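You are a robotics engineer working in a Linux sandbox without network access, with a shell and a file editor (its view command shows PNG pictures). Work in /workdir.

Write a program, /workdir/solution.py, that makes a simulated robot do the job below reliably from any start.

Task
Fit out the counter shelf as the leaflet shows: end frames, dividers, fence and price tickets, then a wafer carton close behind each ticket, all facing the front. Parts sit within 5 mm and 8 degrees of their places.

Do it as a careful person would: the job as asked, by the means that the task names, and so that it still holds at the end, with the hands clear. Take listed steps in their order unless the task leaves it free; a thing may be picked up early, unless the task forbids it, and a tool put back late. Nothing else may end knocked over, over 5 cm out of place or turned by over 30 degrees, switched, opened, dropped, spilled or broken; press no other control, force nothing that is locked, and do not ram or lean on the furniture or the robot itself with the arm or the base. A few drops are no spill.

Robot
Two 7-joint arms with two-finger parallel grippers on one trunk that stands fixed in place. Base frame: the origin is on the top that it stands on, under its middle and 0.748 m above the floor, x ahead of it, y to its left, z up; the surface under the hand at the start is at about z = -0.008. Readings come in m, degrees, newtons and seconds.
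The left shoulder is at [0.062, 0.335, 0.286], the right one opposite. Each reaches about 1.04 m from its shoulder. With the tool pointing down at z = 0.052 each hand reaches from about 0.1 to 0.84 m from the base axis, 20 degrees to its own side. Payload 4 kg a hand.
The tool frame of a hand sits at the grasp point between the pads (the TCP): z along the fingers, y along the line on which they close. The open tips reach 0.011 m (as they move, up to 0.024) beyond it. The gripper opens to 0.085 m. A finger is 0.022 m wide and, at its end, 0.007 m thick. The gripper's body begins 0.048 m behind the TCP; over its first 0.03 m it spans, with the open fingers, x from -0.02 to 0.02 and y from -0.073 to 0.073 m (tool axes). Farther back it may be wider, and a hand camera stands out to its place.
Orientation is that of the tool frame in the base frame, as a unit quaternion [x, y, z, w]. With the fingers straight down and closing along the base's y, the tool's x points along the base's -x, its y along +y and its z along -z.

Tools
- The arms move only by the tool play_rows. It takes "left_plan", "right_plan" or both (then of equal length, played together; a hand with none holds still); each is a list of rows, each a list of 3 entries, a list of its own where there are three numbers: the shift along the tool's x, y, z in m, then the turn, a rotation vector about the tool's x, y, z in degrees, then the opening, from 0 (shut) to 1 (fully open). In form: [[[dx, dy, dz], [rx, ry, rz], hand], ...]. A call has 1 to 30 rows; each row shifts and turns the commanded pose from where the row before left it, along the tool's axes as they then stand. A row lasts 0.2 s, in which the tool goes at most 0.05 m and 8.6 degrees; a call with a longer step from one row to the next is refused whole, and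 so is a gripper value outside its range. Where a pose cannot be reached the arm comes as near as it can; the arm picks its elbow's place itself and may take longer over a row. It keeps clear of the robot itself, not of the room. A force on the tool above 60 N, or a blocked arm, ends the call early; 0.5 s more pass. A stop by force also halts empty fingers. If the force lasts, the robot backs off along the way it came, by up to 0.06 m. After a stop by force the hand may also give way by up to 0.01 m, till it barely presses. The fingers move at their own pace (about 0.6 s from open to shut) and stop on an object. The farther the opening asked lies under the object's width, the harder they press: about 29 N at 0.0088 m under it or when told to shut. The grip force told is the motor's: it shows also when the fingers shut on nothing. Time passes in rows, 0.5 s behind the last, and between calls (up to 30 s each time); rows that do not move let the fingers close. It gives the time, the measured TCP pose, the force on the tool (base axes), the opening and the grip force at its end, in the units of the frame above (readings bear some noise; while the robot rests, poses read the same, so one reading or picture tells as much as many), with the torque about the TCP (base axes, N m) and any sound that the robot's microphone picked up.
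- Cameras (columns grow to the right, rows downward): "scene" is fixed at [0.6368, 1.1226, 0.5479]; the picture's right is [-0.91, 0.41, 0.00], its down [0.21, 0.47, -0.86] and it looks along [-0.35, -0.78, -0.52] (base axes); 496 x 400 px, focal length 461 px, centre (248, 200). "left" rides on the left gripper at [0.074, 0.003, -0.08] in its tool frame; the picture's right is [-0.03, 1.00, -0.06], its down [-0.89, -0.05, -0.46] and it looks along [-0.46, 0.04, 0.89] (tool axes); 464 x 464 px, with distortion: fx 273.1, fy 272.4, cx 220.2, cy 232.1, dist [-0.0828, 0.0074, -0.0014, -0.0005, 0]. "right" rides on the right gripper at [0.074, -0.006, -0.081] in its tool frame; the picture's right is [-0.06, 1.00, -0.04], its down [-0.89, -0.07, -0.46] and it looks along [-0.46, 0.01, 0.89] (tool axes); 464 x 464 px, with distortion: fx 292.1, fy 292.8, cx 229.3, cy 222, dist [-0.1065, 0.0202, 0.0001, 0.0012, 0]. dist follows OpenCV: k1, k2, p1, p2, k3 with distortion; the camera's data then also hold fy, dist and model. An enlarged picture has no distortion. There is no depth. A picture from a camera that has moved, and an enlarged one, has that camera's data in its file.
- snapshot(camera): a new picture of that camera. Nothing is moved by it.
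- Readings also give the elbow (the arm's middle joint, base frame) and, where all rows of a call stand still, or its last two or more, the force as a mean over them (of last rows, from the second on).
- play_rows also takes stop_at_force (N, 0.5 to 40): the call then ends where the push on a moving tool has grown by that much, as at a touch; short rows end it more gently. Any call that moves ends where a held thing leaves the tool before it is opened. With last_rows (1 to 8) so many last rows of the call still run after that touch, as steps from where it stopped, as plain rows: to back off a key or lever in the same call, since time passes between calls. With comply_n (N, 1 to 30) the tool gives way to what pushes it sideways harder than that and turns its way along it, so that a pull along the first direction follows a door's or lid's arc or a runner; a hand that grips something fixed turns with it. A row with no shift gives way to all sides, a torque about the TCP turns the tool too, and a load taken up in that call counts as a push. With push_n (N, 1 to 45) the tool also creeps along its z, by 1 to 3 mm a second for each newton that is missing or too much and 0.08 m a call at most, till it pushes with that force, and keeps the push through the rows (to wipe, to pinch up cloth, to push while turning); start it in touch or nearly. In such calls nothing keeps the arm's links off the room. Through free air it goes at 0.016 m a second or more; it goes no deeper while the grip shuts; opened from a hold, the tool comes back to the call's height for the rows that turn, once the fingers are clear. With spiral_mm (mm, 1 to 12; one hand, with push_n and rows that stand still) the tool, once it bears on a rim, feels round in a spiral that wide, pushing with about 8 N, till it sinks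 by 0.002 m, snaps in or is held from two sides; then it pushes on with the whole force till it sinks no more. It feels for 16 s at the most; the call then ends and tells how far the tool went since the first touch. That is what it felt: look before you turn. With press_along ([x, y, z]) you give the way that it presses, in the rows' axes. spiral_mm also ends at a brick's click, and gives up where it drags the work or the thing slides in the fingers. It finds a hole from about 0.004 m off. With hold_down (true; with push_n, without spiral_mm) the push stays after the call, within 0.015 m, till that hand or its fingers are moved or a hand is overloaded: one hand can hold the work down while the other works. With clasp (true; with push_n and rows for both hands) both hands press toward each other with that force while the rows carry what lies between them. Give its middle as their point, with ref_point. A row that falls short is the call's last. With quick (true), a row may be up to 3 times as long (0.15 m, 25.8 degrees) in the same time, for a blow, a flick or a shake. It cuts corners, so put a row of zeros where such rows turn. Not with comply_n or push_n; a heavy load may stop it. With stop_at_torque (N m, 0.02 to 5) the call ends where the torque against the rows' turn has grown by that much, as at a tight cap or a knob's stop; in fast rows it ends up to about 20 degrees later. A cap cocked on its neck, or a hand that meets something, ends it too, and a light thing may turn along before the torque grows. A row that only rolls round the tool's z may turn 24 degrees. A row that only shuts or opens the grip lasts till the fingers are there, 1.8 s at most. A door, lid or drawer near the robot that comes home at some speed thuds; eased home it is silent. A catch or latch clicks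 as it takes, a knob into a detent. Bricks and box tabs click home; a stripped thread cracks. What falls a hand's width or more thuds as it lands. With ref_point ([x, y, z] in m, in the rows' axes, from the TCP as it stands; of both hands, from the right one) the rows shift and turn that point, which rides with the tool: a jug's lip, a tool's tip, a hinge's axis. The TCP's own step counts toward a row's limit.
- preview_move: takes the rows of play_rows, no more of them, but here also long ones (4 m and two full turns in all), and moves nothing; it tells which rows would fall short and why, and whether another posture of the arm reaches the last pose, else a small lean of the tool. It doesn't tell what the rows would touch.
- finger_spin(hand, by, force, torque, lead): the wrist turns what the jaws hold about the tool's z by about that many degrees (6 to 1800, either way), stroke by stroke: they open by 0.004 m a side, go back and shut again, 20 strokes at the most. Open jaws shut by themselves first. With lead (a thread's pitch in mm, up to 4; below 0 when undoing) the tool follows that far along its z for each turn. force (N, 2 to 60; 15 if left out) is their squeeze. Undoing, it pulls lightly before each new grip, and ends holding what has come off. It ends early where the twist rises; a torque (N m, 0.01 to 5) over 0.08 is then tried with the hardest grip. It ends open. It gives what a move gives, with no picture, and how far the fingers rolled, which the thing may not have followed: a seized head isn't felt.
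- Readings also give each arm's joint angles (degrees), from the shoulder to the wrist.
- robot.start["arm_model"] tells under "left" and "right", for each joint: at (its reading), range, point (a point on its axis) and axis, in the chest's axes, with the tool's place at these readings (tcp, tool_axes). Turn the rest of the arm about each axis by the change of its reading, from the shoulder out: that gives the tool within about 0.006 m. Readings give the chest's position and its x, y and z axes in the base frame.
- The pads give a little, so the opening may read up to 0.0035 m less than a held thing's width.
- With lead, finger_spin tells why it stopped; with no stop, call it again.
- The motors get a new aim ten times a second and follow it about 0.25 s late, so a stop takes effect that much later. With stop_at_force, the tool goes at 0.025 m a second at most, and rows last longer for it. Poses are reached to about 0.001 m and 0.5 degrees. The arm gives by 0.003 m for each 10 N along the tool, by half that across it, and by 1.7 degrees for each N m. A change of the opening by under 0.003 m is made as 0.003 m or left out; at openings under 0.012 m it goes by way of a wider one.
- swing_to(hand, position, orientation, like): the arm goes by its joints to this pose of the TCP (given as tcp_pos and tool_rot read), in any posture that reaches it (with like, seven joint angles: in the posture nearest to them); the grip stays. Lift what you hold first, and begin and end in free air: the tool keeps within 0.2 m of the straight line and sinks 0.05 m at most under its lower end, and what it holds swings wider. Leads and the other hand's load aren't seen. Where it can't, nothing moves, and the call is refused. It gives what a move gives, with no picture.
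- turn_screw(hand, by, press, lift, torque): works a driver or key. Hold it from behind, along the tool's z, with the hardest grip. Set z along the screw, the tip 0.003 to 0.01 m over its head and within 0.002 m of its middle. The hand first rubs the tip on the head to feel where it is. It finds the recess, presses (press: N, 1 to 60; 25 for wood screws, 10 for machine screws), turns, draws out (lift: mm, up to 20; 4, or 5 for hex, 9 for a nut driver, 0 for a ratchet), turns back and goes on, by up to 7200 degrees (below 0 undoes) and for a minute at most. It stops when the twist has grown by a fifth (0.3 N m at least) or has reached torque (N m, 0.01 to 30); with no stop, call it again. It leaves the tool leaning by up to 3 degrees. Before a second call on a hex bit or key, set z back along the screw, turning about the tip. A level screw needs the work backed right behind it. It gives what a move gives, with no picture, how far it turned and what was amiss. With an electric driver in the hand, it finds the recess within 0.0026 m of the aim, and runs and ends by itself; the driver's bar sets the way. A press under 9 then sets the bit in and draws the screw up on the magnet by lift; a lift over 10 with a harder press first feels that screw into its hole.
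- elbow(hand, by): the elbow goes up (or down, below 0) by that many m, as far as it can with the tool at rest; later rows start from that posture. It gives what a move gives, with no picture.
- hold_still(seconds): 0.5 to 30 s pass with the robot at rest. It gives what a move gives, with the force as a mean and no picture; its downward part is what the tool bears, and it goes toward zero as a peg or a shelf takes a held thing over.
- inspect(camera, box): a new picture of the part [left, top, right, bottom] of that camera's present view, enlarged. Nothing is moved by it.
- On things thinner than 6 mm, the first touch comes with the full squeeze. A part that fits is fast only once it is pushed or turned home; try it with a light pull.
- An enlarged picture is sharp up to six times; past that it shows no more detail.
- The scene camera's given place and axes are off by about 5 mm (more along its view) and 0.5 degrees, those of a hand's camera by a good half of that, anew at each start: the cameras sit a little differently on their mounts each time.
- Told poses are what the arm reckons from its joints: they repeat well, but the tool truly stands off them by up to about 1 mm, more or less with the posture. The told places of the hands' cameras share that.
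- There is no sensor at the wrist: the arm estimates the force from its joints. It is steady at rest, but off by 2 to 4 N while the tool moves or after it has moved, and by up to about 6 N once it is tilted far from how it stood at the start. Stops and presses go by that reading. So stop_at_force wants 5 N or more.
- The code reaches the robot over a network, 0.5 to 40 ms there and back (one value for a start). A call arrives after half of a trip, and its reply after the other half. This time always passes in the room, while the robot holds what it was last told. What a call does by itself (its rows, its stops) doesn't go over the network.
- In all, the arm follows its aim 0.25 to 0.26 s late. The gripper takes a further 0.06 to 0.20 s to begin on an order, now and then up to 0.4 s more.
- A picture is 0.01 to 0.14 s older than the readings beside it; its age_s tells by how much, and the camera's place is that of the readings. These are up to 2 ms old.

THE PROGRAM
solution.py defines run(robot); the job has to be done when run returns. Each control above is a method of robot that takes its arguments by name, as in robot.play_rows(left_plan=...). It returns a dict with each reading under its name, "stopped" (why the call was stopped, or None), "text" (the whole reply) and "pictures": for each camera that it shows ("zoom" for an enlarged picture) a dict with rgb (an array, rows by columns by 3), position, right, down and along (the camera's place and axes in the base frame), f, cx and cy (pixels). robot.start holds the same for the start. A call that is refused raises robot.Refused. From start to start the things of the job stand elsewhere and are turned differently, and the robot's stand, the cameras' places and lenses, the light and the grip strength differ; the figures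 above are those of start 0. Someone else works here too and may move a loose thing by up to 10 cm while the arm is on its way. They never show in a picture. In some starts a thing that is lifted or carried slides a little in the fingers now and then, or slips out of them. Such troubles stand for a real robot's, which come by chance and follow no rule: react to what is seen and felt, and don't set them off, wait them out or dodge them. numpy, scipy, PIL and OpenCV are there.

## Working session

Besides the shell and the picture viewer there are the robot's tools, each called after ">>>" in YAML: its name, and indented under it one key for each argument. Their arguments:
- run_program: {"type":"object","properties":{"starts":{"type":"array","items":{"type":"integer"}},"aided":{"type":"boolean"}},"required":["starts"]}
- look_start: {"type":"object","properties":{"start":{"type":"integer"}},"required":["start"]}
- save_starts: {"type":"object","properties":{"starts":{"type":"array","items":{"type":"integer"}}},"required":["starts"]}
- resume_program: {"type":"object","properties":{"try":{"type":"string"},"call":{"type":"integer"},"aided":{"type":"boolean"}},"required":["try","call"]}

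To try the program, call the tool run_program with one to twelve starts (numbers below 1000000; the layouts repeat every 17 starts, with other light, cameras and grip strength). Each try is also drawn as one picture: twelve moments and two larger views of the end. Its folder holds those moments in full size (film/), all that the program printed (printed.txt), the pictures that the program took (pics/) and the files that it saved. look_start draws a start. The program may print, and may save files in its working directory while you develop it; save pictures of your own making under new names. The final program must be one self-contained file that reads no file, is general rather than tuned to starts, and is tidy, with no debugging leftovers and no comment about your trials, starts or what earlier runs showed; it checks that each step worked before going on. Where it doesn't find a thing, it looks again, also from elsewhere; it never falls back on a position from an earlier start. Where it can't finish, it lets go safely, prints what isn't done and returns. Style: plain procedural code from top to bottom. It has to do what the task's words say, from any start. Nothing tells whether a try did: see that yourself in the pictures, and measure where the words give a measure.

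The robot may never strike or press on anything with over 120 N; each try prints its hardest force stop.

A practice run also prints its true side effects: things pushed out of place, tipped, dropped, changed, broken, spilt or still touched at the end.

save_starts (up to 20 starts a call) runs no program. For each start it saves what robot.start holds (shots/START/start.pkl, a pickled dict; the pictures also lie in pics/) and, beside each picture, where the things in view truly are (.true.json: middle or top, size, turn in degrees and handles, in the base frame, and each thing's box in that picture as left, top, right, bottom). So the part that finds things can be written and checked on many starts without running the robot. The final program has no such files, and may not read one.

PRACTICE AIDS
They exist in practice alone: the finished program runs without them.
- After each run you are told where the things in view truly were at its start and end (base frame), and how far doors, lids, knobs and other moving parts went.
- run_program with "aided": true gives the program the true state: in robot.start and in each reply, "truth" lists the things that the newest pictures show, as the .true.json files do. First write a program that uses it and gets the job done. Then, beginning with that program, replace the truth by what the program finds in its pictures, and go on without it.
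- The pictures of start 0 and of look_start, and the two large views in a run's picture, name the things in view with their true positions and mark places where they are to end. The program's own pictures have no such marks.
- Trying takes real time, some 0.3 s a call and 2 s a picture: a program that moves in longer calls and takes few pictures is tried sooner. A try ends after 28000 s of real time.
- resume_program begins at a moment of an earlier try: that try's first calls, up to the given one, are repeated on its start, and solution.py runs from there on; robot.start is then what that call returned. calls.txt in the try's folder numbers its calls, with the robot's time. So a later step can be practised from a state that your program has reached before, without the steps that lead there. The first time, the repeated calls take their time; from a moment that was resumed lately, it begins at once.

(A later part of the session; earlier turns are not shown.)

```bash
cd /workdir; tail -c +29001 src/p3_vision.py; cat src/p4_motion.py src/p5_grasps.py
```

```text
# ---------------------------------------------------------------- moving

def read(reply):
    world["readings"].update(reply)
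    return reply


def tool_pose(hand):
    pose = shift(*world["readings"][hand + "_tcp_pos"])
    pose[:3, :3] = Rotation.from_quat(world["readings"][hand + "_tool_rot"]).as_matrix()
    return pose


def grip_width(hand):
    return float(np.clip(world["readings"][hand + "_grip_width"], 0, FULL_OPENING))


def grip_force(hand):
    return world["readings"][hand + "_grip_force"]


def held_by(hand):
    return next((part for part in world["parts"] if part["hand"] == hand), None)


def rest(seconds=0.5):
    read(world["robot"].hold_still(seconds=seconds))


def posture(hand, pose):
    """The elbow's place and the last joint's angle at this pose with the elbow up, or None if out of reach."""
    reach = wrist_of(pose) - SHOULDER[hand]
    span = length(reach)
    if not 0.245 < span < 0.725 or length(reach[:2]) < 0.1:
        return None
    pitch = np.degrees(np.arccos(reach[2] / span)
                       - np.arccos((UPPER_ARM ** 2 + span ** 2 - FOREARM ** 2) / (2 * UPPER_ARM * span)))
    bend = np.degrees(np.arccos((span ** 2 - UPPER_ARM ** 2 - FOREARM ** 2) / (2 * UPPER_ARM * FOREARM)))
    upper_arm = turn("z", np.degrees(np.arctan2(reach[1], reach[0]))) @ turn("y", pitch)
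    wrist = (upper_arm @ turn("y", bend))[:3, :3].T @ pose[:3, :3]
    roll, flex, twist = np.degrees([np.arctan2(wrist[1, 2], wrist[0, 2]), np.arccos(np.clip(wrist[2, 2], -1, 1)),
                                    np.arctan2(wrist[2, 1], wrist[2, 0])])
    if pitch < -15 or abs(roll) > 120 or not 8 < flex < 112 or abs(twist) > 168:
        return None
    return SHOULDER[hand] + UPPER_ARM * upper_arm[:3, 2], twist


def bearing(hand, numbers):
    """The direction from the shoulder to the hand, seen from above."""
    offset = carry(hand_pose(*numbers), (0, 0, -WRIST_BEHIND_TCP / 2)) - SHOULDER[hand]
    return np.degrees(np.arctan2(offset[1], offset[0]))


def steps_through(hand, poses, step, swing=7.5):
    """Poses a row apart from the present aim on, turning the way that the last joint allows."""
    here = hand_numbers(tool_pose(hand))
    twist = world["readings"][hand + "_joint angles"][6] * (1 if hand == "right" else -1)
    twist += wrapped(here[3] - bearing(hand, here) - twist)
    steps = []
    for pose in poses:
        there = hand_numbers(pose)
        sweep = wrapped(bearing(hand, there) - bearing(hand, here))
        change = wrapped(there[3] - here[3])
        if abs(change) + abs(sweep) > 25 and abs(twist + change - sweep) > 180:
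            change -= 360 * np.sign(twist + change - sweep)
        twist += change - sweep
        there[3] = here[3] + change
        turning = np.hypot(abs(change) + abs(there[4] - here[4]), there[5] - here[5])
        count = int(np.ceil(max(length(there[:3] - here[:3]) / step, turning / swing, 1)))
        steps += [hand_pose(*numbers) for numbers in np.linspace(here, there, count + 1)[1:]]
        here = there
    return steps


def rows_for(hand, steps):
    moves = [inverse(a) @ b for a, b in zip([tool_pose(hand)] + steps, steps)]
    opening = float(np.clip(world["opening"][hand] / FULL_OPENING, 0, 1))
    return [[m[:3, 3].tolist(), rotation_vector(m).tolist(), opening] for m in moves]


def in_reach(hand, poses):
    rows = rows_for(hand, steps_through(hand, poses, step=0.3, swing=50))
    try:
        return "fall short" not in world["robot"].preview_move(**{hand + "_plan": rows})["text"]
    except world["robot"].Refused:
        return False


def play(hand, poses, step=0.035, **options):
    """Lead the hand through the poses. Returns None, or why it did not get there."""
    steps = steps_through(hand, poses, step)
    for first in range(0, len(steps), 30):
        batch = steps[first:first + 30]
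        reply = read(world["robot"].play_rows(**{hand + "_plan": rows_for(hand, batch)}, **options))
        miss = inverse(batch[-1]) @ tool_pose(hand)
        if reply["stopped"]:
            return reply["stopped"]
        if "out of reach" in reply["text"] and (length(miss[:3, 3]) > 0.003 or length(rotation_vector(miss)) > 1.5):
            return "out of reach"
    return None


def move(hand, *poses, step=0.035):
    why = play(hand, poses, step)
    if why:
        raise Trouble(f"the {hand} hand did not arrive ({why})")


def feel_toward(hand, pose, force=7):
    """Go straight and slowly until something is touched. Returns how far short of the pose that was."""
    why = play(hand, [pose], step=0.004, stop_at_force=force)
    if why and "as was asked" not in why:
        raise Trouble(f"the {hand} hand was stopped ({why})")
    return length((pose - tool_pose(hand))[:3, 3]) if why else 0


def set_opening(hand, opening):
    opening = round(float(np.clip(opening, 0, FULL_OPENING)), 4)
    if opening != world["opening"][hand] or abs(opening - grip_width(hand)) > 0.002:
        world["opening"][hand] = opening
        play(hand, [tool_pose(hand)] * 2)


def load_points(hand):
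    """Points all over the hand and what it holds, in the tool frame."""
    points, part = hand_body(round(grip_width(hand), 3))[1], held_by(hand)
    return np.vstack([points, carry(inverse(part["grasp"]), part_body(part["kind"])[1])]) if part else points


def arm_and_load(hand):
    part = held_by(hand)
    load = [part_body(part["kind"])[0] @ inverse(pose_of(part))] if part else []
    return np.vstack([arm_solids(hand), *load])


def elbow_room(pose, elbow, points, other_arm):
    """The gap between the other arm and a forearm with these points of its hand."""
    return min(distances(beads(elbow, wrist_of(pose), 0.03), other_arm).min() - 0.045, gap(carry(pose, points[::3]), other_arm))


def way_is_clear(hand, poses, solids, other_arm):
    """Check a way that goes straight up, across and straight down; near its ends it may pass things closely."""
    points, start = load_points(hand), tool_pose(hand)
    tight = min(0.001, *(gap(carry(pose, points), solids) - 0.001 for pose in (start, poses[-1])))
    all_solids, reached = np.vstack([solids, back_room()]), None
    for pose in steps_through(hand, poses, step=0.015):
        arm = posture(hand, pose)
        if reached and (arm is None or abs(arm[1] - reached[1]) > 60):
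            return False
        reached = arm
        near_end = any(np.allclose(pose[:2], end[:2], atol=1e-5) for end in (start, poses[-1]))
        if gap(carry(pose, points), solids if near_end else all_solids) < (tight if near_end else 0.018):
            return False
        from_ends = min(length((pose - end)[:2, 3]) for end in (start, poses[-1]))
        if arm and elbow_room(pose, arm[0], points, other_arm) < min(0.005 + from_ends / 3, 0.035):
            return False
    return True


def possible_ways(hand, goal):
    """Ways up, across and down to the goal: the straight ones from low to high, then detours from short to long."""
    start = tool_pose(hand)
    ends = np.array([hand_numbers(start), hand_numbers(goal)])
    low, high = ends[:, 2].min(), max(*ends[:, 2], 0.38)

    def way(heights, hubs):
        up, down = (shift(z=max(height - pose[2, 3], 0)) @ pose for pose, height in zip((start, goal), heights))
        return [up, *hubs, down, goal]

    for height in np.arange(low, high + 0.02, 0.02):
        yield way((height, height), [])
    ends[:, 3] = [wrapped(end[3] - bearing(hand, end)) for end in ends]
    detours = []
    for count in (1, 2) * 250:
        hubs = []
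        for share in np.sort(chance.random(count)):
            hub = ends[0] + share * (ends[1] - ends[0]) + chance.normal(size=6) * (0.11, 0.11, 0, 20, 5, 0)
            hub[2] = chance.uniform(low, high)
            hub[3] += bearing(hand, (*hub[:3], 0))
            hubs.append(hand_pose(*hub))
        detours.append(way(chance.uniform(low, high, 2), hubs))
    yield from sorted((poses for poses in detours if all(posture(hand, pose) for pose in poses[1:])),
                      key=lambda poses: length(np.diff([start, *poses], axis=0)[:, :3, 3]).sum())


def way_to(hand, goal, onward=()):
    """A clear way to the goal from which the onward poses are in reach too, or None."""
    solids, other_arm = scenery(), arm_and_load(OTHER[hand])
    clear = (poses for poses in possible_ways(hand, goal) if way_is_clear(hand, poses, solids, other_arm))
    refused = []
    for poses in clear:
        if refused.count(len(poses)) < 2 or len(poses) > 3:
            if in_reach(hand, [*poses, *onward]):
                return poses
            refused.append(len(poses))
        if len(refused) > 7:
            break
    return None


def travel(hand, goal, onward=()):
    way = way_to(hand, goal, onward)
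    if way is None:
        raise Trouble(f"the {hand} hand has no clear way")
    move(hand, *way)


def rise(hand, height=0.2):
    """Lift the hand straight up to this height above the counter, as far as the arm reaches."""
    pose = tool_pose(hand)
    lifts = np.arange(world["counter"] + height - pose[2, 3], 0.003, -0.01)
    lift = next((lift for lift in lifts if posture(hand, shift(z=lift) @ pose)), 0)
    if lift:
        move(hand, shift(z=lift) @ pose, step=0.02)


def park(hand):
    """Take the hand out of the way and untwist its arm, whose elbow wanders as it works."""
    pose, other = hand_pose(*PARKING[hand]), OTHER[hand]
    if length((tool_pose(hand) - pose)[:3, 3]) > 0.015:
        way = way_to(hand, pose)
        if way is None and not held_by(other):
            move(other, *way_to(other, hand_pose(*PARKING[other])) or [])
            way = way_to(hand, pose)
        if way is None:
            rise(hand, 0.28)
        else:
            move(hand, *way)
    twisted = np.abs(np.subtract(world["readings"][hand + "_joint angles"], PARKED_JOINTS[hand])).max() > 15
    if twisted and tool_pose(hand)[2, 3] > world["counter"] + 0.22:
        read(world["robot"].swing_to(hand=hand, position=pose[:3, 3].tolist(), like=PARKED_JOINTS[hand],
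                                     orientation=Rotation.from_matrix(pose[:3, :3]).as_quat().tolist()))


def get_ready(hand):
    """Make way for this hand, and untwist its arm if the elbow has wandered far."""
    park(OTHER[hand])
    if abs(world["readings"][hand + "_joint angles"][2] - PARKED_JOINTS[hand][2]) > 40:
        park(hand)


# ---------------------------------------------------------------- choosing where to look from

@functools.lru_cache(maxsize=None)
def glances():
    """Ways to hold the camera: the hand's turn, the direction from the thing to the camera, and the bother."""
    table = []
    for heading, tilt, lean in itertools.product(range(0, 360, 30), range(-45, 31, 15), range(-30, 31, 15)):
        pose = hand_pose(0, 0, 0, heading, tilt, lean)
        for bother, ray in ((0, (-0.24, 0, 0.97)), (0.4, (0, 0, 1)), (0.4, (-0.3, 0.35, 0.89)), (0.4, (-0.3, -0.35, 0.89))):
            table.append((pose, heading, -pose[:3, :3] @ ray, bother + np.hypot(tilt, lean) / 40))
    return [np.array(column) for column in zip(*table)]


def viewpoints(hand, points, directions, distance, heading, part):
    """Hand poses that show the points from about one of these directions, the best first."""
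    turns, headings, toward, bother = glances()
    off = np.degrees(np.arccos(np.clip((toward @ unit(np.atleast_2d(directions)).T).max(1), -1, 1)))
    wanted, weight = (hand_numbers(tool_pose(hand))[3], 1 / 200) if heading is None else (heading, 1 / 10)
    costs = (bother + off / 8 + weight * np.abs(wrapped(headings - wanted)))[:, None] + [0, 0.6, 1.4, 2.4]
    solids, other_arm = np.vstack([scenery(without=part), arm_solids(OTHER[hand])]), arm_and_load(OTHER[hand])
    low = solids_of([brick((-2, 2), (-2, 2), (-1, world["counter"] + 0.17))])
    obstacles = np.vstack([solids, back_room(), low])
    own_solids, own_points = hand_body(round(grip_width(hand), 3))
    side, found = world["lens"][hand]["rgb"].shape[0], []
    for i, j in zip(*np.unravel_index(np.argsort(costs, axis=None), costs.shape)):
        if len(found) > 5 and costs[i, j] > found[0][0]:
            break
        eye = points.mean(0) + toward[i] * distance * (1, 1.25, 1.5, 1.8)[j]
        pose = shift(*eye) @ turns[i] @ shift(*-world["mount"][hand][:3, 3])
        arm = posture(hand, pose)
        if arm and gap(carry(pose, own_points[::3]), obstacles) > 0.025 and elbow_room(pose, arm[0], own_points, other_arm) > 0.04:
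            seen = (np.abs(project(lens_at(hand, pose), points) - side / 2) < 0.47 * side).all(1)
            seen &= ~screened(eye, points, np.vstack([solids, own_solids @ inverse(pose)]))
            found = sorted(found + [(costs[i, j] + 6 * (1 - seen.mean()), pose)], key=lambda entry: entry[0])
    return [pose for _, pose in found[:6]]


def look_at(hand, points, directions, distance, heading=None, part=None):
    """Bring the hand's camera to where it sees the points, and take a picture of them."""
    for pose in viewpoints(hand, points, directions, distance, heading, part):
        way = way_to(hand, pose)
        if way:
            move(hand, *way)
            rest()
            return look(hand, points)
    raise Trouble(f"the {hand} camera has no view")


def from_above(azimuth, slant):
    """The direction that leans from straight up by slant, toward the azimuth."""
    return (turn("z", azimuth) @ turn("y", slant))[:3, 2]


# ---------------------------------------------------------------- choosing grasps and routes

def handles_of(kind):
    """Where a part can be taken: the spot, the way in, the closing direction, the width, the depth and the bother.

    A handle without depth is a pinch with the finger tips, for a part that lies flat.
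    """
    size, axes = size_of(kind), np.eye(3)
    middle = size[2] / 2 * UP
    if kind in BARS:
        for x in (0, -0.018, 0.018, -0.034, 0.034) + ((-0.06, 0.06, -0.1, 0.1) if kind == "fence" else ()):
            yield np.array([x, 0, size[2]]), -UP, axes[1], size[1], 0.028, abs(x) / 0.04
        for (a, b, radius), roll in itertools.product(wires_of(kind), (-30, 0, 30, 150, 180, 210)):
            way = Rotation.from_rotvec(np.radians(roll) * unit(b - a)).apply(axes[1])
            for spot in beads(a, b, 0.018)[1:-1] if radius > 0.0013 else []:
                bother = 3 + length(spot - 1.2 * middle) / 0.02 + (roll % 180 != 0)
                yield spot, way, np.cross(way, unit(b - a)), 2 * radius, 0.0, bother
        return
    for across, inward, along in itertools.permutations(range(3)):
        if size[across] > 0.07 or size[along] < 0.01:
            continue
        spare = size[along] / 2 - 0.016
        depths = [0.0] if size[inward] < 0.01 else [0.017, 0.013] if kind == "ticket" else [0.028, 0.02]
        for side, share, depth in itertools.product((-1, 1), (0, -0.5, 0.5, -1, 1) if spare > 0.005 else (0,), depths):
            spot = middle + side * size[inward] / 2 * axes[inward] + share * spare * axes[along]
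            bother = 1.5 * (across != 1) + 0.5 * abs(share) + 0.6 * (depth < depths[0])
            yield spot, -side * axes[inward], axes[across], size[across], depth, bother


@functools.lru_cache(maxsize=None)
def grasps_of(kind):
    """All grasps of a part; the poses of the tool and of the handle are given in the part's frame."""
    size, grasps = size_of(kind), []
    for spot, way, closing, width, depth, bother in handles_of(kind):
        margin = (0.02 if depth else 0.008) if kind in BARS else 0.018 if kind == "carton" else 0.013
        opening = round(min(width + margin, FULL_OPENING), 3)
        pitches = (0, -10, 10, -20, 20, -28, 28, -36, 36, -45, 45) if depth else (0,)
        for side, pitch in itertools.product((-1, 1), pitches):
            handle = shift(*spot)
            handle[:3, :3] = np.column_stack([np.cross(side * closing, way), side * closing, way])
            tips = handle @ turn("y", pitch) @ shift(z=depth)
            tool = tips @ shift(z=-tip_reach(width))
            overhang = np.abs(tips[:3, 3] - size[2] / 2 * UP) - np.maximum(size / 2 - 0.008, 0.014)
            room = distances(carry(inverse(tool), part_body(kind)[1]), hand_body(opening)[0]).min()
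            if room > 0.001 and (not depth or overhang.max() < 0):
                grasps.append({"tool": tool, "handle": handle, "width": width, "depth": depth, "opening": opening,
                               "number": len(grasps), "bother": bother + abs(pitch) / 60 + max(0.004 - room, 0) / 0.002})
    return grasps


def stand_off(tool, grasp):
    """Where the hand stops before it goes in for a grasp."""
    return tool @ shift(z=-grasp["depth"] - 0.04)


@functools.lru_cache(maxsize=None)
def rest_of_robot(hand):
    """What this arm keeps clear of by itself: the pole, and the other arm's column, shoulder and parked upper arm."""
    shoulder, elbow = SHOULDER[OTHER[hand]], posture(OTHER[hand], hand_pose(*PARKING[OTHER[hand]]))[0]
    return solids_of([rod(*POLE, 0.005), rod(shoulder * (1, 1, 0), shoulder + 0.05 * UP, 0.062), rod(shoulder, elbow, 0.048)])


def crampedness(room, least, ample):
    return 3 * max(ample - room, 0) / (ample - least) if room > least else np.inf


def awkwardness(part, pose, giver=None):
    """How awkward each grasp (columns) is for each hand (rows) with the part at this pose; infinite if impossible."""
    grasps, solids, behind = grasps_of(part["kind"]), scenery(without=part), back_room()
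    if giver:
        solids = np.vstack([solids, arm_solids(giver)])
    table = np.full((len(HANDS), len(grasps)), np.inf)
    for grasp in grasps:
        tool = pose @ grasp["tool"]
        slant = np.degrees(np.arccos(np.clip(-tool[2, 2], -1, 1)))
        if slant > (75 if giver else 55):
            continue
        costs, points = table[:, grasp["number"]], hand_body(grasp["opening"])[1]
        poses = (tool, stand_off(tool, grasp), shift(z=0 if giver else 0.13) @ tool)
        for row, hand in enumerate(HANDS):
            arms = [posture(hand, each) for each in poses] if hand != giver else [None]
            if not all(arms) or np.ptp([twist for _, twist in arms]) > 60:
                continue
            room = min(elbow_room(poses[i], arms[i][0], points, rest_of_robot(hand)) for i in (0, 2))
            stretch = max(abs(length(wrist_of(each) - SHOULDER[hand]) - 0.485) for each in poses)
            failures = sum(hand == other and np.abs((inverse(tool) @ failed - np.eye(4)) * (1, 1, 1, 15)).max() < 0.2
                           for other, failed in part["failures"])
            costs[row] = (crampedness(room, 0.012, 0.04) + crampedness(0.24 - stretch, 0, 0.03) / 2
                          + max(abs(arms[0][1]) - 110, 0) / 40 + slant / 40 + 2 * failures)
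        if np.isfinite(costs).any():
            points = carry(tool, points)
            swept = [points, points[::2] - 0.02 * tool[:3, 2]] + [points[i::3] + 0.015 * (1 + i) * UP for i in range(3) if not giver]
            costs += crampedness(gap(np.vstack(swept), solids), 0.002, 0.008) + 3 * (gap(points[::5], behind) < 0)
    return table


def goal_poses(part):
    """The poses at which the part is in its place, or out of the way if it has to wait for its turn."""
    place = world["shelf"] @ part["place"]
    if part["waiting"]:
        return [pose for pose in stations(part) if abs((inverse(place) @ pose)[0, 3]) > 0.03]
    return [place @ turn("z", yaw) for yaw in ((0, 180) if part["kind"] in BARS else (0,))]


def stations(part):
    """Free places on the shelf where the part can be stood, to be taken again in another way."""
    family = [other for other in world["parts"] if SIZE[other["kind"]][:2] == SIZE[part["kind"]][:2]]
    places = [world["shelf"] @ other["place"] @ scaled(y=0.065 * (part["kind"] == "carton")) for other in family]
    return [place @ turn("z", yaw) for place in places for yaw in (0, 180)
            if all(other is part or other["lost"] or length((other["pose"] - place)[:3, 3]) > 0.05 for other in family)]


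def routes(part):
    """Poses to set the part down at, and for each the bother up to its goal, by hand and grasp."""
    goals, stops = goal_poses(part), [] if part["waiting"] else stations(part)
    tables = np.array([awkwardness(part, pose) for pose in goals + stops])
    bother = [grasp["bother"] for grasp in grasps_of(part["kind"])]
    rest_of_way = np.array([0] * len(goals) + [np.inf] * len(stops))[:, None, None]
    for _ in range(3):
        onward = (tables + rest_of_way).min(0) + bother
        rest_of_way = np.minimum(rest_of_way, EXTRA_CARRY + (tables + onward).min((1, 2), keepdims=True))
    return goals + stops, tables + rest_of_way


def meeting_pose(part, grasps):
    """A pose in the air at which each hand can hold the part by its grasp, or None."""
    left, right = (grasps[hand]["tool"] for hand in HANDS)
    points = {hand: carry(grasps[hand]["tool"], hand_body(grasps[hand]["opening"])[1]) for hand in HANDS}
    if not (-0.6 < left[:3, 2] @ right[:3, 2] < 0.5
            and gap(points["right"], hand_body(grasps["left"]["opening"])[0] @ inverse(left)) > 0.007):
        return None
    across, down = unit((right - left)[:3, 2]), unit((right + left)[:3, 2])
    frame = np.eye(4)
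    frame[:3, :3] = np.cross(down, across), across, -down
    body = np.vstack([*points.values(), part_body(part["kind"])[1]])[::3]
    solids = np.vstack([scenery(without=part), back_room()])
    spots = carry(world["shelf"], [(x, 0.05, z) for x in (-0.16, -0.05, 0.06, 0.17) for z in (0.21, 0.29)])
    for spot in sorted(spots, key=lambda spot: length(spot - pose_of(part)[:3, 3])):
        for yaw in (-30, -15, -45, 0):
            pose = shift(*spot) @ turn("z", yaw) @ frame @ shift(z=-size_of(part["kind"])[2] / 2)
            arms = [posture(hand, pose @ grasps[hand]["tool"] @ shift(z=z)) for hand in HANDS for z in (0.02, -0.08)]
            if all(arm and abs(arm[1]) < 150 for arm in arms) and gap(carry(pose, body), solids) > 0.025:
                return pose
    return None


def exchange(part, hand, grasp, onward, times=2):
    """A pose at which to offer the part to the other hand so that it can get to its place, or None."""
    other = OTHER[hand]
    costs = onward[HANDS.index(other)]
    firm = [each for each in grasps_of(part["kind"]) if each["depth"] and abs(each["tool"][:3, 2] @ grasp["tool"][:3, 2]) < 0.6]
    for next_grasp in sorted(firm, key=lambda each: each["bother"] + min(costs[each["number"]], 20))[:20 * times]:
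        arrives = np.isfinite(costs[next_grasp["number"]])
        pose = meeting_pose(part, {hand: grasp, other: next_grasp}) if arrives or times > 1 else None
        if pose is not None and (arrives or exchange(part, other, next_grasp, onward, times - 1) is not None):
            return pose
    return None


def stands_upright(pose):
    return pose[2, 2] > 0.98


def ranked_grasps(part, onward):
    """Ways to take the part that lead to its goal, the best first: the bother, the hand and the grasp."""
    grasps = grasps_of(part["kind"])
    costs = awkwardness(part, pose_of(part), part["hand"]) + np.minimum(onward, HAND_OVER) + [grasp["bother"] for grasp in grasps]
    for row, number in zip(*np.unravel_index(np.argsort(costs, axis=None)[:24], costs.shape)):
        hand, grasp = HANDS[row], grasps[number]
        if np.isfinite(costs[row, number]):
            if np.isfinite(onward[row, number]) or exchange(part, hand, grasp, onward) is not None:
                yield costs[row, number], hand, grasp
```

```bash
cd /workdir; cat src/p6_survey.py src/dev.py
```

```text
# ---------------------------------------------------------------- looking round

def begin(robot):
    world.clear()
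    world.update({"robot": robot, "readings": dict(robot.start), "scale": 1.0, "counter": 0.0,
                  "site": None, "shelf": None, "parts": [], "insert drawn out": 0.0,
                  "cast": {hand: np.ones(3) for hand in HANDS},
                  "mount error": {hand: np.eye(4) for hand in HANDS}})
    world["opening"] = {hand: FULL_OPENING for hand in HANDS}
    world["lens"] = {hand: look(hand) for hand in HANDS}
    world["mount"] = {hand: inverse(tool_pose(hand)) @ world["lens"][hand]["told"] for hand in HANDS}


def search_shelf():
    """Look over the counter in front of the left arm until the shelf's sockets show."""
    for x, y, heading in ((0.33, 0.35, 135), (0.36, 0.33, 45), (0.4, 0.2, 0), (0.42, 0.48, 90), (0.27, 0.25, -45)):
        area = corners((0.36, 0.36, 0.05)) + (x, y, 0)
        found = guess_shelf([look_at("left", area, from_above(heading, 12), 0.38, heading)], least=9)
        if found:
            return found
    raise Trouble("the shelf was not found")


def gauge_camera(hand):
    """Calibrate a hand's camera on the shelf's sockets; the left one also measures the shelf."""
    middle = 0.0 if hand == "left" else 0.1
    yaw, sockets = yaw_of(world["shelf"]) + chance.uniform(-10, 10), carry(world["shelf"], world["scale"] * SOCKETS)
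    views = []
    for x, half, distance, heading, slant in ((middle, 0.17 - middle / 2, 0.32, 270, 0),
                                              (0.12, 0.05, 0.25, 180, 12), (1.6 * middle - 0.12, 0.05, 0.25, 180, 12),
                                              (0, 0.17, 0.42, 180, 30), (middle, 0.17 - middle / 2, 0.32, 90, 5)):
        points = sockets[np.abs(SOCKETS[:, 0] - x) < half]
        views.append(look_at(hand, points, from_above(yaw + heading, slant), distance, yaw + heading))
    if calibrate(hand, views, measure_kit=hand == "left") > 0.1:
        raise Trouble(f"the {hand} camera does not see the shelf where it was")
    pixels = np.vstack([view["rgb"][::8, ::8].reshape(-1, 3) + 1.0 for view in views])
    world["cast"][hand] = np.median(pixels / pixels.mean(1, keepdims=True), axis=0)
    world["counter"] = world["shelf"][2, 3]


def measure_shelf():
    """Find the shelf, measure the kit on it and calibrate both cameras."""
    park("right")
    world["shelf"], world["scale"] = search_shelf()
    if world["site"] is None:
        world["site"] = world["shelf"]
    gauge_camera("left")
    park("left")
    gauge_camera("right")
    world["parts"] = list_parts()


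def list_parts():
    """The parts, each with its place on the shelf. The pocket that both hands reach best is filled last."""
    rails = [("end frame", RAILS[0]), ("end frame", RAILS[-1])] + [("divider", x) for x in RAILS[1:-1]]
    entries = [(kind, "dark", scaled(x, 0.05, 0.03) @ turn("z", 90)) for kind, x in rails]
    entries += [("ticket", COLOURS[lane], scaled(LANES[lane], -0.054, 0.008)) for lane in (3, 2, 0, 1)]
    entries += [("fence", "dark", scaled(0, -0.024, 0.03))]
    entries += [("carton", colour, scaled(x, 0.0025, 0.03)) for colour, x in zip(COLOURS, LANES)]
    return [{"kind": kind, "colour": colour, "place": place, "supply": "block" if kind in BARS else "insert",
             "pose": None, "home": None, "lost": True, "doubtful": False, "waiting": False, "sureness": 0.0,
             "hand": None, "grip": None, "grasp": None, "failures": []} for kind, colour, place in entries]


def name_of(part):
    return part["kind"] if part["kind"] in BARS else f"{part['colour']} {part['kind']}"


def frame_points(part, *poses):
    """A few points spread over the part at these poses, to aim a camera at."""
    box = corners(size_of(part["kind"]))
    return np.vstack([carry(pose, np.vstack([box, (box + box.mean(0)) / 2])) for pose in poses])


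def viewer(point):
    """The hand whose camera gets best at this point; the other one makes way."""
    near_right, near_left = (length((point - SHOULDER[hand])[:2]) for hand in ("right", "left"))
    hand = "right" if near_right < 0.6 or (near_left < 0.2 and near_right < 0.7) else "left"
    get_ready(hand)
    return hand


def look_from(hand, points, directions, distance, part=None):
    """Pictures of the points from as many of these directions as the hand gets to."""
    rise(hand)
    set_opening(hand, FULL_OPENING)
    views = []
    for direction in directions:
        with contextlib.suppress(Trouble):
            views.append(look_at(hand, points, direction, distance, part=part))
    if not views:
        raise Trouble(f"the {hand} camera has no view")
    return views


def look_round(hand, middle, width):
    """Pictures of the area round middle from above and from all sides."""
    azimuth = yaw_of(world["shelf"]) - chance.uniform(50, 90)
    area = carry(shift(*middle[:2], world["counter"]) @ turn("z", azimuth), corners((width, width, 0.12), 0.03))
    return look_from(hand, area, [UP] + [from_above(azimuth + angle, 22) for angle in range(0, 360, 72)], 0.36)


def read_prints(part, pose, views, flips):
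    """The pose turned by that one of the flips which suits the prints; the first has the benefit of the doubt."""
    options = [about(middle_of(part["kind"], pose), flip) @ pose for flip in flips]
    if part["kind"] in BARS:
        return pose
    misfits = np.array([print_misfit(part, option, views) for option in options])
    misfits[0] -= part["sureness"]
    part["sureness"] = min(np.diff(np.sort(misfits))[0], 0.25)
    return options[misfits.argmin()]


def half_turns():
    """The turns about its middle after which a box fills the same room; the first two keep it upright."""
    return [np.eye(4)] + [turn(axis, 180) for axis in "zxy"]


def at_home(part):
    """Whether the part is still in its slot in the supply, for all that is known."""
    if part["pose"] is None:
        return True
    return part["home"] is not None and np.allclose(pose_of(part)[:3], part["home"][:3], rtol=0, atol=(0.2, 0.2, 0.2, 0.01))


def is_on_shelf(part):
    x, y, _ = carry(inverse(world["shelf"]), middle_of(part["kind"], part["pose"])[:3, 3]) / world["scale"]
    return abs(x) < 0.168 and -0.06 < y < 0.124


def follow_shelf(views, free_hand):
    """Check on the pictures where the shelf stands, with all that is on it. Returns how far it has shifted."""
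    before, load = world["shelf"], [part for part in world["parts"] if not part["lost"] and is_on_shelf(part)]
    if shelf_is_gone(views):
        views = look_round(free_hand, carry(before, (0, 0.04, 0)), 0.36)
        if shelf_is_gone(views):
            found = guess_shelf(views, least=7)
            if not found:
                raise Trouble("the shelf was not found")
            world["shelf"] = found[0]
    drift = shelf_drift(views)
    if drift is not None and (world["shelf"] is not before or length(carry(drift, SOCKETS) - SOCKETS).mean() > 0.0018):
        world["shelf"] = world["shelf"] @ drift
    for part in load:
        part["pose"] = world["shelf"] @ inverse(before) @ part["pose"]
    return length(carry(world["shelf"] - before, SOCKETS)).max()


def common_change(pairs):
    """The level shift and turn that best takes the first pose of each pair to the second, half turns aside."""
    if not pairs:
        return np.eye(4)
    old, new = np.mean(pairs, axis=0)[:, :2, 3]
    angle = np.mean([wrapped(2 * (yaw_of(b) - yaw_of(a))) / 2 for a, b in pairs])
    return shift(*new) @ turn("z", angle) @ shift(*-old)


def survey(supply):
    """Find the parts that stand in the drilled block or in the delivery insert."""
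    hand, x, width = ("left", -0.29, 0.3) if supply == "block" else ("right", 0.29, 0.24)
    family = [part for part in world["parts"] if part["supply"] == supply]
    parts = sorted(filter(at_home, family), key=lambda part: -np.prod(SIZE[part["kind"]]))
    homes = [(part, part["home"]) for part in family if part["home"] is not None]
    middle = np.mean([home[:3, 3] for _, home in homes], axis=0) if homes else carry(world["site"], (x, 0.02, 0))
    get_ready(hand)
    views = look_round(hand, middle, width)
    for part in family:
        part.update(lost=part["lost"] or at_home(part), home=None)
    for aside in ((0, 0, 0), (0, 0.07, 0), (-0.08, -0.04, 0), (0.08, -0.04, 0)):
        missing = [part for part in parts if part["lost"]]
        spot = middle + world["site"][:3, :3] @ aside
        if missing and any(aside):
            views = look_round(hand, spot, width)
        for part in missing:
            pose = detect(part, views, spot, upright=True)
            if pose is not None:
                part.update(pose=fit_standing(part, pose, views)[0], lost=False, sureness=0.0)
        for part in missing:
            if not part["lost"]:
                part["pose"] = read_prints(part, part["pose"], views, half_turns()[:2])
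                part["doubtful"] = part["kind"] not in BARS and part["sureness"] < 0.05
    for part in parts:
        part["home"] = None if part["lost"] else part["pose"]
    change = common_change([(home, part["home"]) for part, home in homes if part["home"] is not None])
    for part, home in homes:
        if part["home"] is None:
            part["home"] = change @ home


def examine(part):
    """Look closely at a part from three sides and bring its pose up to date; if it is not there it is lost."""
    pose = part["pose"]
    directions = [from_above(yaw_of(pose) + side, slant) for side, slant in ((-90, 28), (0, 0), (90, 28))]
    views = look_from(viewer(pose[:3, 3]), frame_points(part, pose), directions, 0.26, part)
    leeway = (0.006, 0.006, 0.004, 6, *[0.4 / size_of(part["kind"])[0]] * 2)
    pose, match, _ = polish(part, pose, views, leeway)
    if stands_upright(pose):
        floor = (world["shelf"] @ part["place"])[2, 3] if is_on_shelf(part) else world["counter"] + SUPPLY_FLOOR
        upright, upright_match, _ = fit_standing(part, shift(*pose[:2, 3], floor) @ turn("z", yaw_of(pose)), views)
        if upright_match > max(match - 0.06, 0.6):
            pose, match = upright, upright_match
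    if match > 0.6:
        part.update(pose=read_prints(part, pose, views, half_turns()[:2 if at_home(part) else 4]), doubtful=False)
    elif at_home(part):
        survey(part["supply"])
    else:
        part["lost"] = True


def search_for(part):
    """Look for a lost part, first where it was last and then all over the counter."""
    last = part["pose"] if part["pose"] is not None else world["shelf"]
    places = carry(world["site"], [(0, 0, 0), (-0.3, 0, 0), (0.3, 0, 0), (0.15, 0.2, 0), (-0.2, 0.2, 0)])
    for middle in (last[:3, 3], *sorted(places, key=lambda place: length(place - last[:3, 3]))):
        views = look_round(viewer(middle), middle, 0.22)
        slots = [slot for slot in (part["home"], *stations(part)[::2]) if slot is not None]
        fits = [fit_standing(part, slot, views) for slot in slots if length(slot[:2, 3] - middle[:2]) < 0.15]
        pose = next((pose for pose, match, seen in fits if match > 0.8 and seen > 0.25), None)
        pose = detect(part, views, middle, upright=False) if pose is None else pose
        if pose is not None:
            flips = sorted(half_turns(), key=lambda flip: length(rotation_vector(inverse(last) @ pose @ flip)))
            part["sureness"] = 0.02
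            part.update(pose=read_prints(part, pose, views, flips), lost=False, doubtful=True)
            return
    raise Trouble("it was not found")


# ---- development wrapper
import pickle as _pk, time as _tm, traceback as _tb, copy as _cp, sys as _sys, builtins as _bi
np.set_printoptions(precision=4,suppress=True,linewidth=170)
_n=[0]; _truth={}; _LIMIT=1500
class _Proxy:
    def __init__(s,r): s._r=r; s.start=r.start; s.Refused=r.Refused
    def __getattr__(s,k):
        f=getattr(s._r,k)
        def g(**a):
            out=f(**a)
            if k in('snapshot','inspect') and out.get('truth'):
                t=out['truth']; _truth['things']=t['things'] if isinstance(t,dict) else t
            if k=='swing_to':
                with open('moves.txt','a') as fh: _bi.print('[%5.1f] SWING'%out['time'],a['hand'],world['readings'][a['hand']+'_joint angles'],out[a['hand']+'_joint angles'],out['stopped'],file=fh)
                if out['stopped']: log('   SWING stop',out['stopped'][:80])
            return out
        return g
_look=look
def look(hand,points=None):
    v=_look(hand,points); _n[0]+=1
    w={k:x for k,x in world.items() if k not in('robot','lens','readings','memo')}
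    w['readings']={k:x for k,x in world['readings'].items() if k not in('pictures','truth')}
    if 'lens' in world: w['lens']={h:dict(l,maps={},rgb=np.zeros((464,1,1),np.uint8)) for h,l in world['lens'].items()}
    _pk.dump((dict(v,maps={},truth=_truth.get('things')),w),open('v%03d.pk'%_n[0],'wb')); v['n']=_n[0]
    return v
def log(*a):
    with open('log.txt','a') as f: _bi.print('[%5.1f v%d]'%(world['readings']['time'],_n[0]),*a,file=f)
def print(*a):
    log('PRINT',*a); _bi.print(*a)
_play=play
def play(hand,poses,step=0.035,**o):
    if world['readings']['time']>_LIMIT: raise RuntimeError('dev time limit')
    why=_play(hand,poses,step,**o); r=world['readings']
    if not poses: return why
    with open('moves.txt','a') as f:
        arm=posture(hand,tool_pose(hand))
        _bi.print('[%5.1f v%d]'%(r['time'],_n[0]),hand[0],[hand_numbers(p).round(3).tolist() for p in poses],'miss',((inverse(poses[-1])@tool_pose(hand))[:3,3]*1000).round(1),'q',r[hand+'_joint angles'],'model',arm and (round(arm[1]),round(1000*length(arm[0]-r[hand+'_elbow']))),'w',r[hand+'_grip_width'],r[hand+'_grip_force'],'F',r[hand+'_contact_force'],why and why[:90],[l for l in r['text'].split('\n') if 'heard' in l],file=f)
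    heard=[l for l in r['text'].split('\n') if 'heard' in l]
    if why or heard: log('   stop',hand,_sys._getframe(2).f_code.co_name,'short',(1000*(poses[-1]-tool_pose(hand))[:3,3]).round(1),'F',r[hand+'_contact_force'],why and why[:70],*heard)
    return why
def in_reach(hand,poses):
    rows=rows_for(hand,steps_through(hand,poses,step=0.3,swing=50))
    try: t=world["robot"].preview_move(**{hand+"_plan":rows})["text"]
    except world["robot"].Refused as e: t='fall short REFUSED '+str(e)
    if 'fall short' in t:
        with open('refused.txt','a') as f: _bi.print(_n[0],hand,len(rows),[hand_numbers(p).round(3).tolist() for p in [tool_pose(hand)]+list(poses)],t[:260].replace('\n',' '),file=f)
    return 'fall short' not in t
def _err(part,pose):
    m=middle_of(part['kind'],pose); c=[t for t in _truth.get('things',[]) if part['kind'] in t['name']]
    if not c: return ''
    t=min(c,key=lambda t:length(t['centre']-m[:3,3]))
    return 'TRUE %s yaw %d tilt %d/%d'%((1000*carry(inverse(m),t['centre'])).round(1),wrapped(t['yaw']-yaw_of(pose)),t['tilt'],np.degrees(np.arccos(min(1,pose[2,2]))).round())
_polish=polish
def polish(part,pose,views,*a,**k):
    P,m,s=_polish(part,pose,views,*a,**k); fr=_sys._getframe(1); who=fr.f_code.co_name
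    if who=='fit_standing': who='fs:'+fr.f_back.f_code.co_name
    if who not in('detect','fs:survey'):
        d=inverse(middle_of(part['kind'],pose))@middle_of(part['kind'],P)
        log('   fit',who,name_of(part) if 'review' in who else '','m %.2f s %.2f'%(m,s),(1000*d[:3,3]).round(1),rotation_vector(d).round(1),_err(part,P))
    return P,m,s
_drift=shelf_drift
def shelf_drift(views):
    d=_drift(views); log('   drift',[len(find_rims(v,0.005)[0]) for v in views],None if d is None else ((1000*d[:2,3]).round(1),round(float(yaw_of(d)),2))); return d
def _wrap(name):
    f=globals()[name]
    def g(part,*a):
        log(name,name_of(part),part['hand'] or '',*[(1000*carry(inverse(world['shelf']),p[:3,3])).round() for p in a]); f(part,*a)
        if name=='take': h=part['hand']; log('   took',h,hand_numbers(tool_pose(h))[3:].round(),'depth',part['grip']['depth'],'w %.4f/%.4f'%(grip_width(h),part['grip']['width']),world['readings'][h+'_grip_force'])
    globals()[name]=g
for _k in('take','set_down','hand_over','examine','search_for','lay_aside'): _wrap(_k)
_sl=slide_insert
def slide_insert(d):
    log('slide',d); _sl(d); log('   slid',round(world['insert drawn out'],4))
_gone=shelf_is_gone
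def shelf_is_gone(views):
    g=_gone(views)
    if g: log('   SHELF GONE',len(views))
    return g
_sv=survey
def survey(s):
    log('survey',s); _sv(s); log('   surveyed',[name_of(p) for p in world['parts'] if p['supply']==s and (p['lost'] or p['doubtful'])])
_co=close_on
def close_on(hand,grasp):
    t=world['readings']['time']; _co(hand,grasp)
    if grasp['width']>0.01: log('   closed in %.1f s, under %.1f, read %.1f, F %.1f'%(world['readings']['time']-t,1000*(grasp['width']-world['opening'][hand]),1000*(grasp['width']-grip_width(hand)),grip_force(hand)))
_DROPS={}; _travel=travel
def travel(hand,goal,onward=()):
    part=held_by(hand); i=next((i for i,p in enumerate(world['parts']) if p is part),None)
    if _DROPS.get(i) and _sys._getframe(1).f_code.co_name=='present':
        f=_DROPS[i].pop(0); way=f is not None and way_to(hand,goal,onward)
        if way:
            steps=steps_through(hand,way,0.035); steps=steps+[steps[-1]]*2; k=min(int(f*(len(steps)-2)),27); rows=rows_for(hand,steps[:k+3])
            for r in rows[k:]: r[2]=(part['grip']['width']+0.004)/FULL_OPENING
            read(world['robot'].play_rows(**{hand+'_plan':rows})); log('INJECT drop at row',k,'of',len(steps),(1000*carry(inverse(world['shelf']),pose_of(part)[:3,3])).round())
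            play(hand,[tool_pose(hand)]*2); raise Trouble('dropped')
    _travel(hand,goal,onward)
_run=run
def run(robot):
    import os; _bi.print(os.getcwd(),file=open('cwd.txt','w'))
    try: _run(_Proxy(robot))
    except Exception: log(_tb.format_exc()); _bi.print(_tb.format_exc()[-600:])
    log('END'); _pk.dump({k:world[k] for k in('shelf','scale','parts')},open('end.pk','wb'))
```

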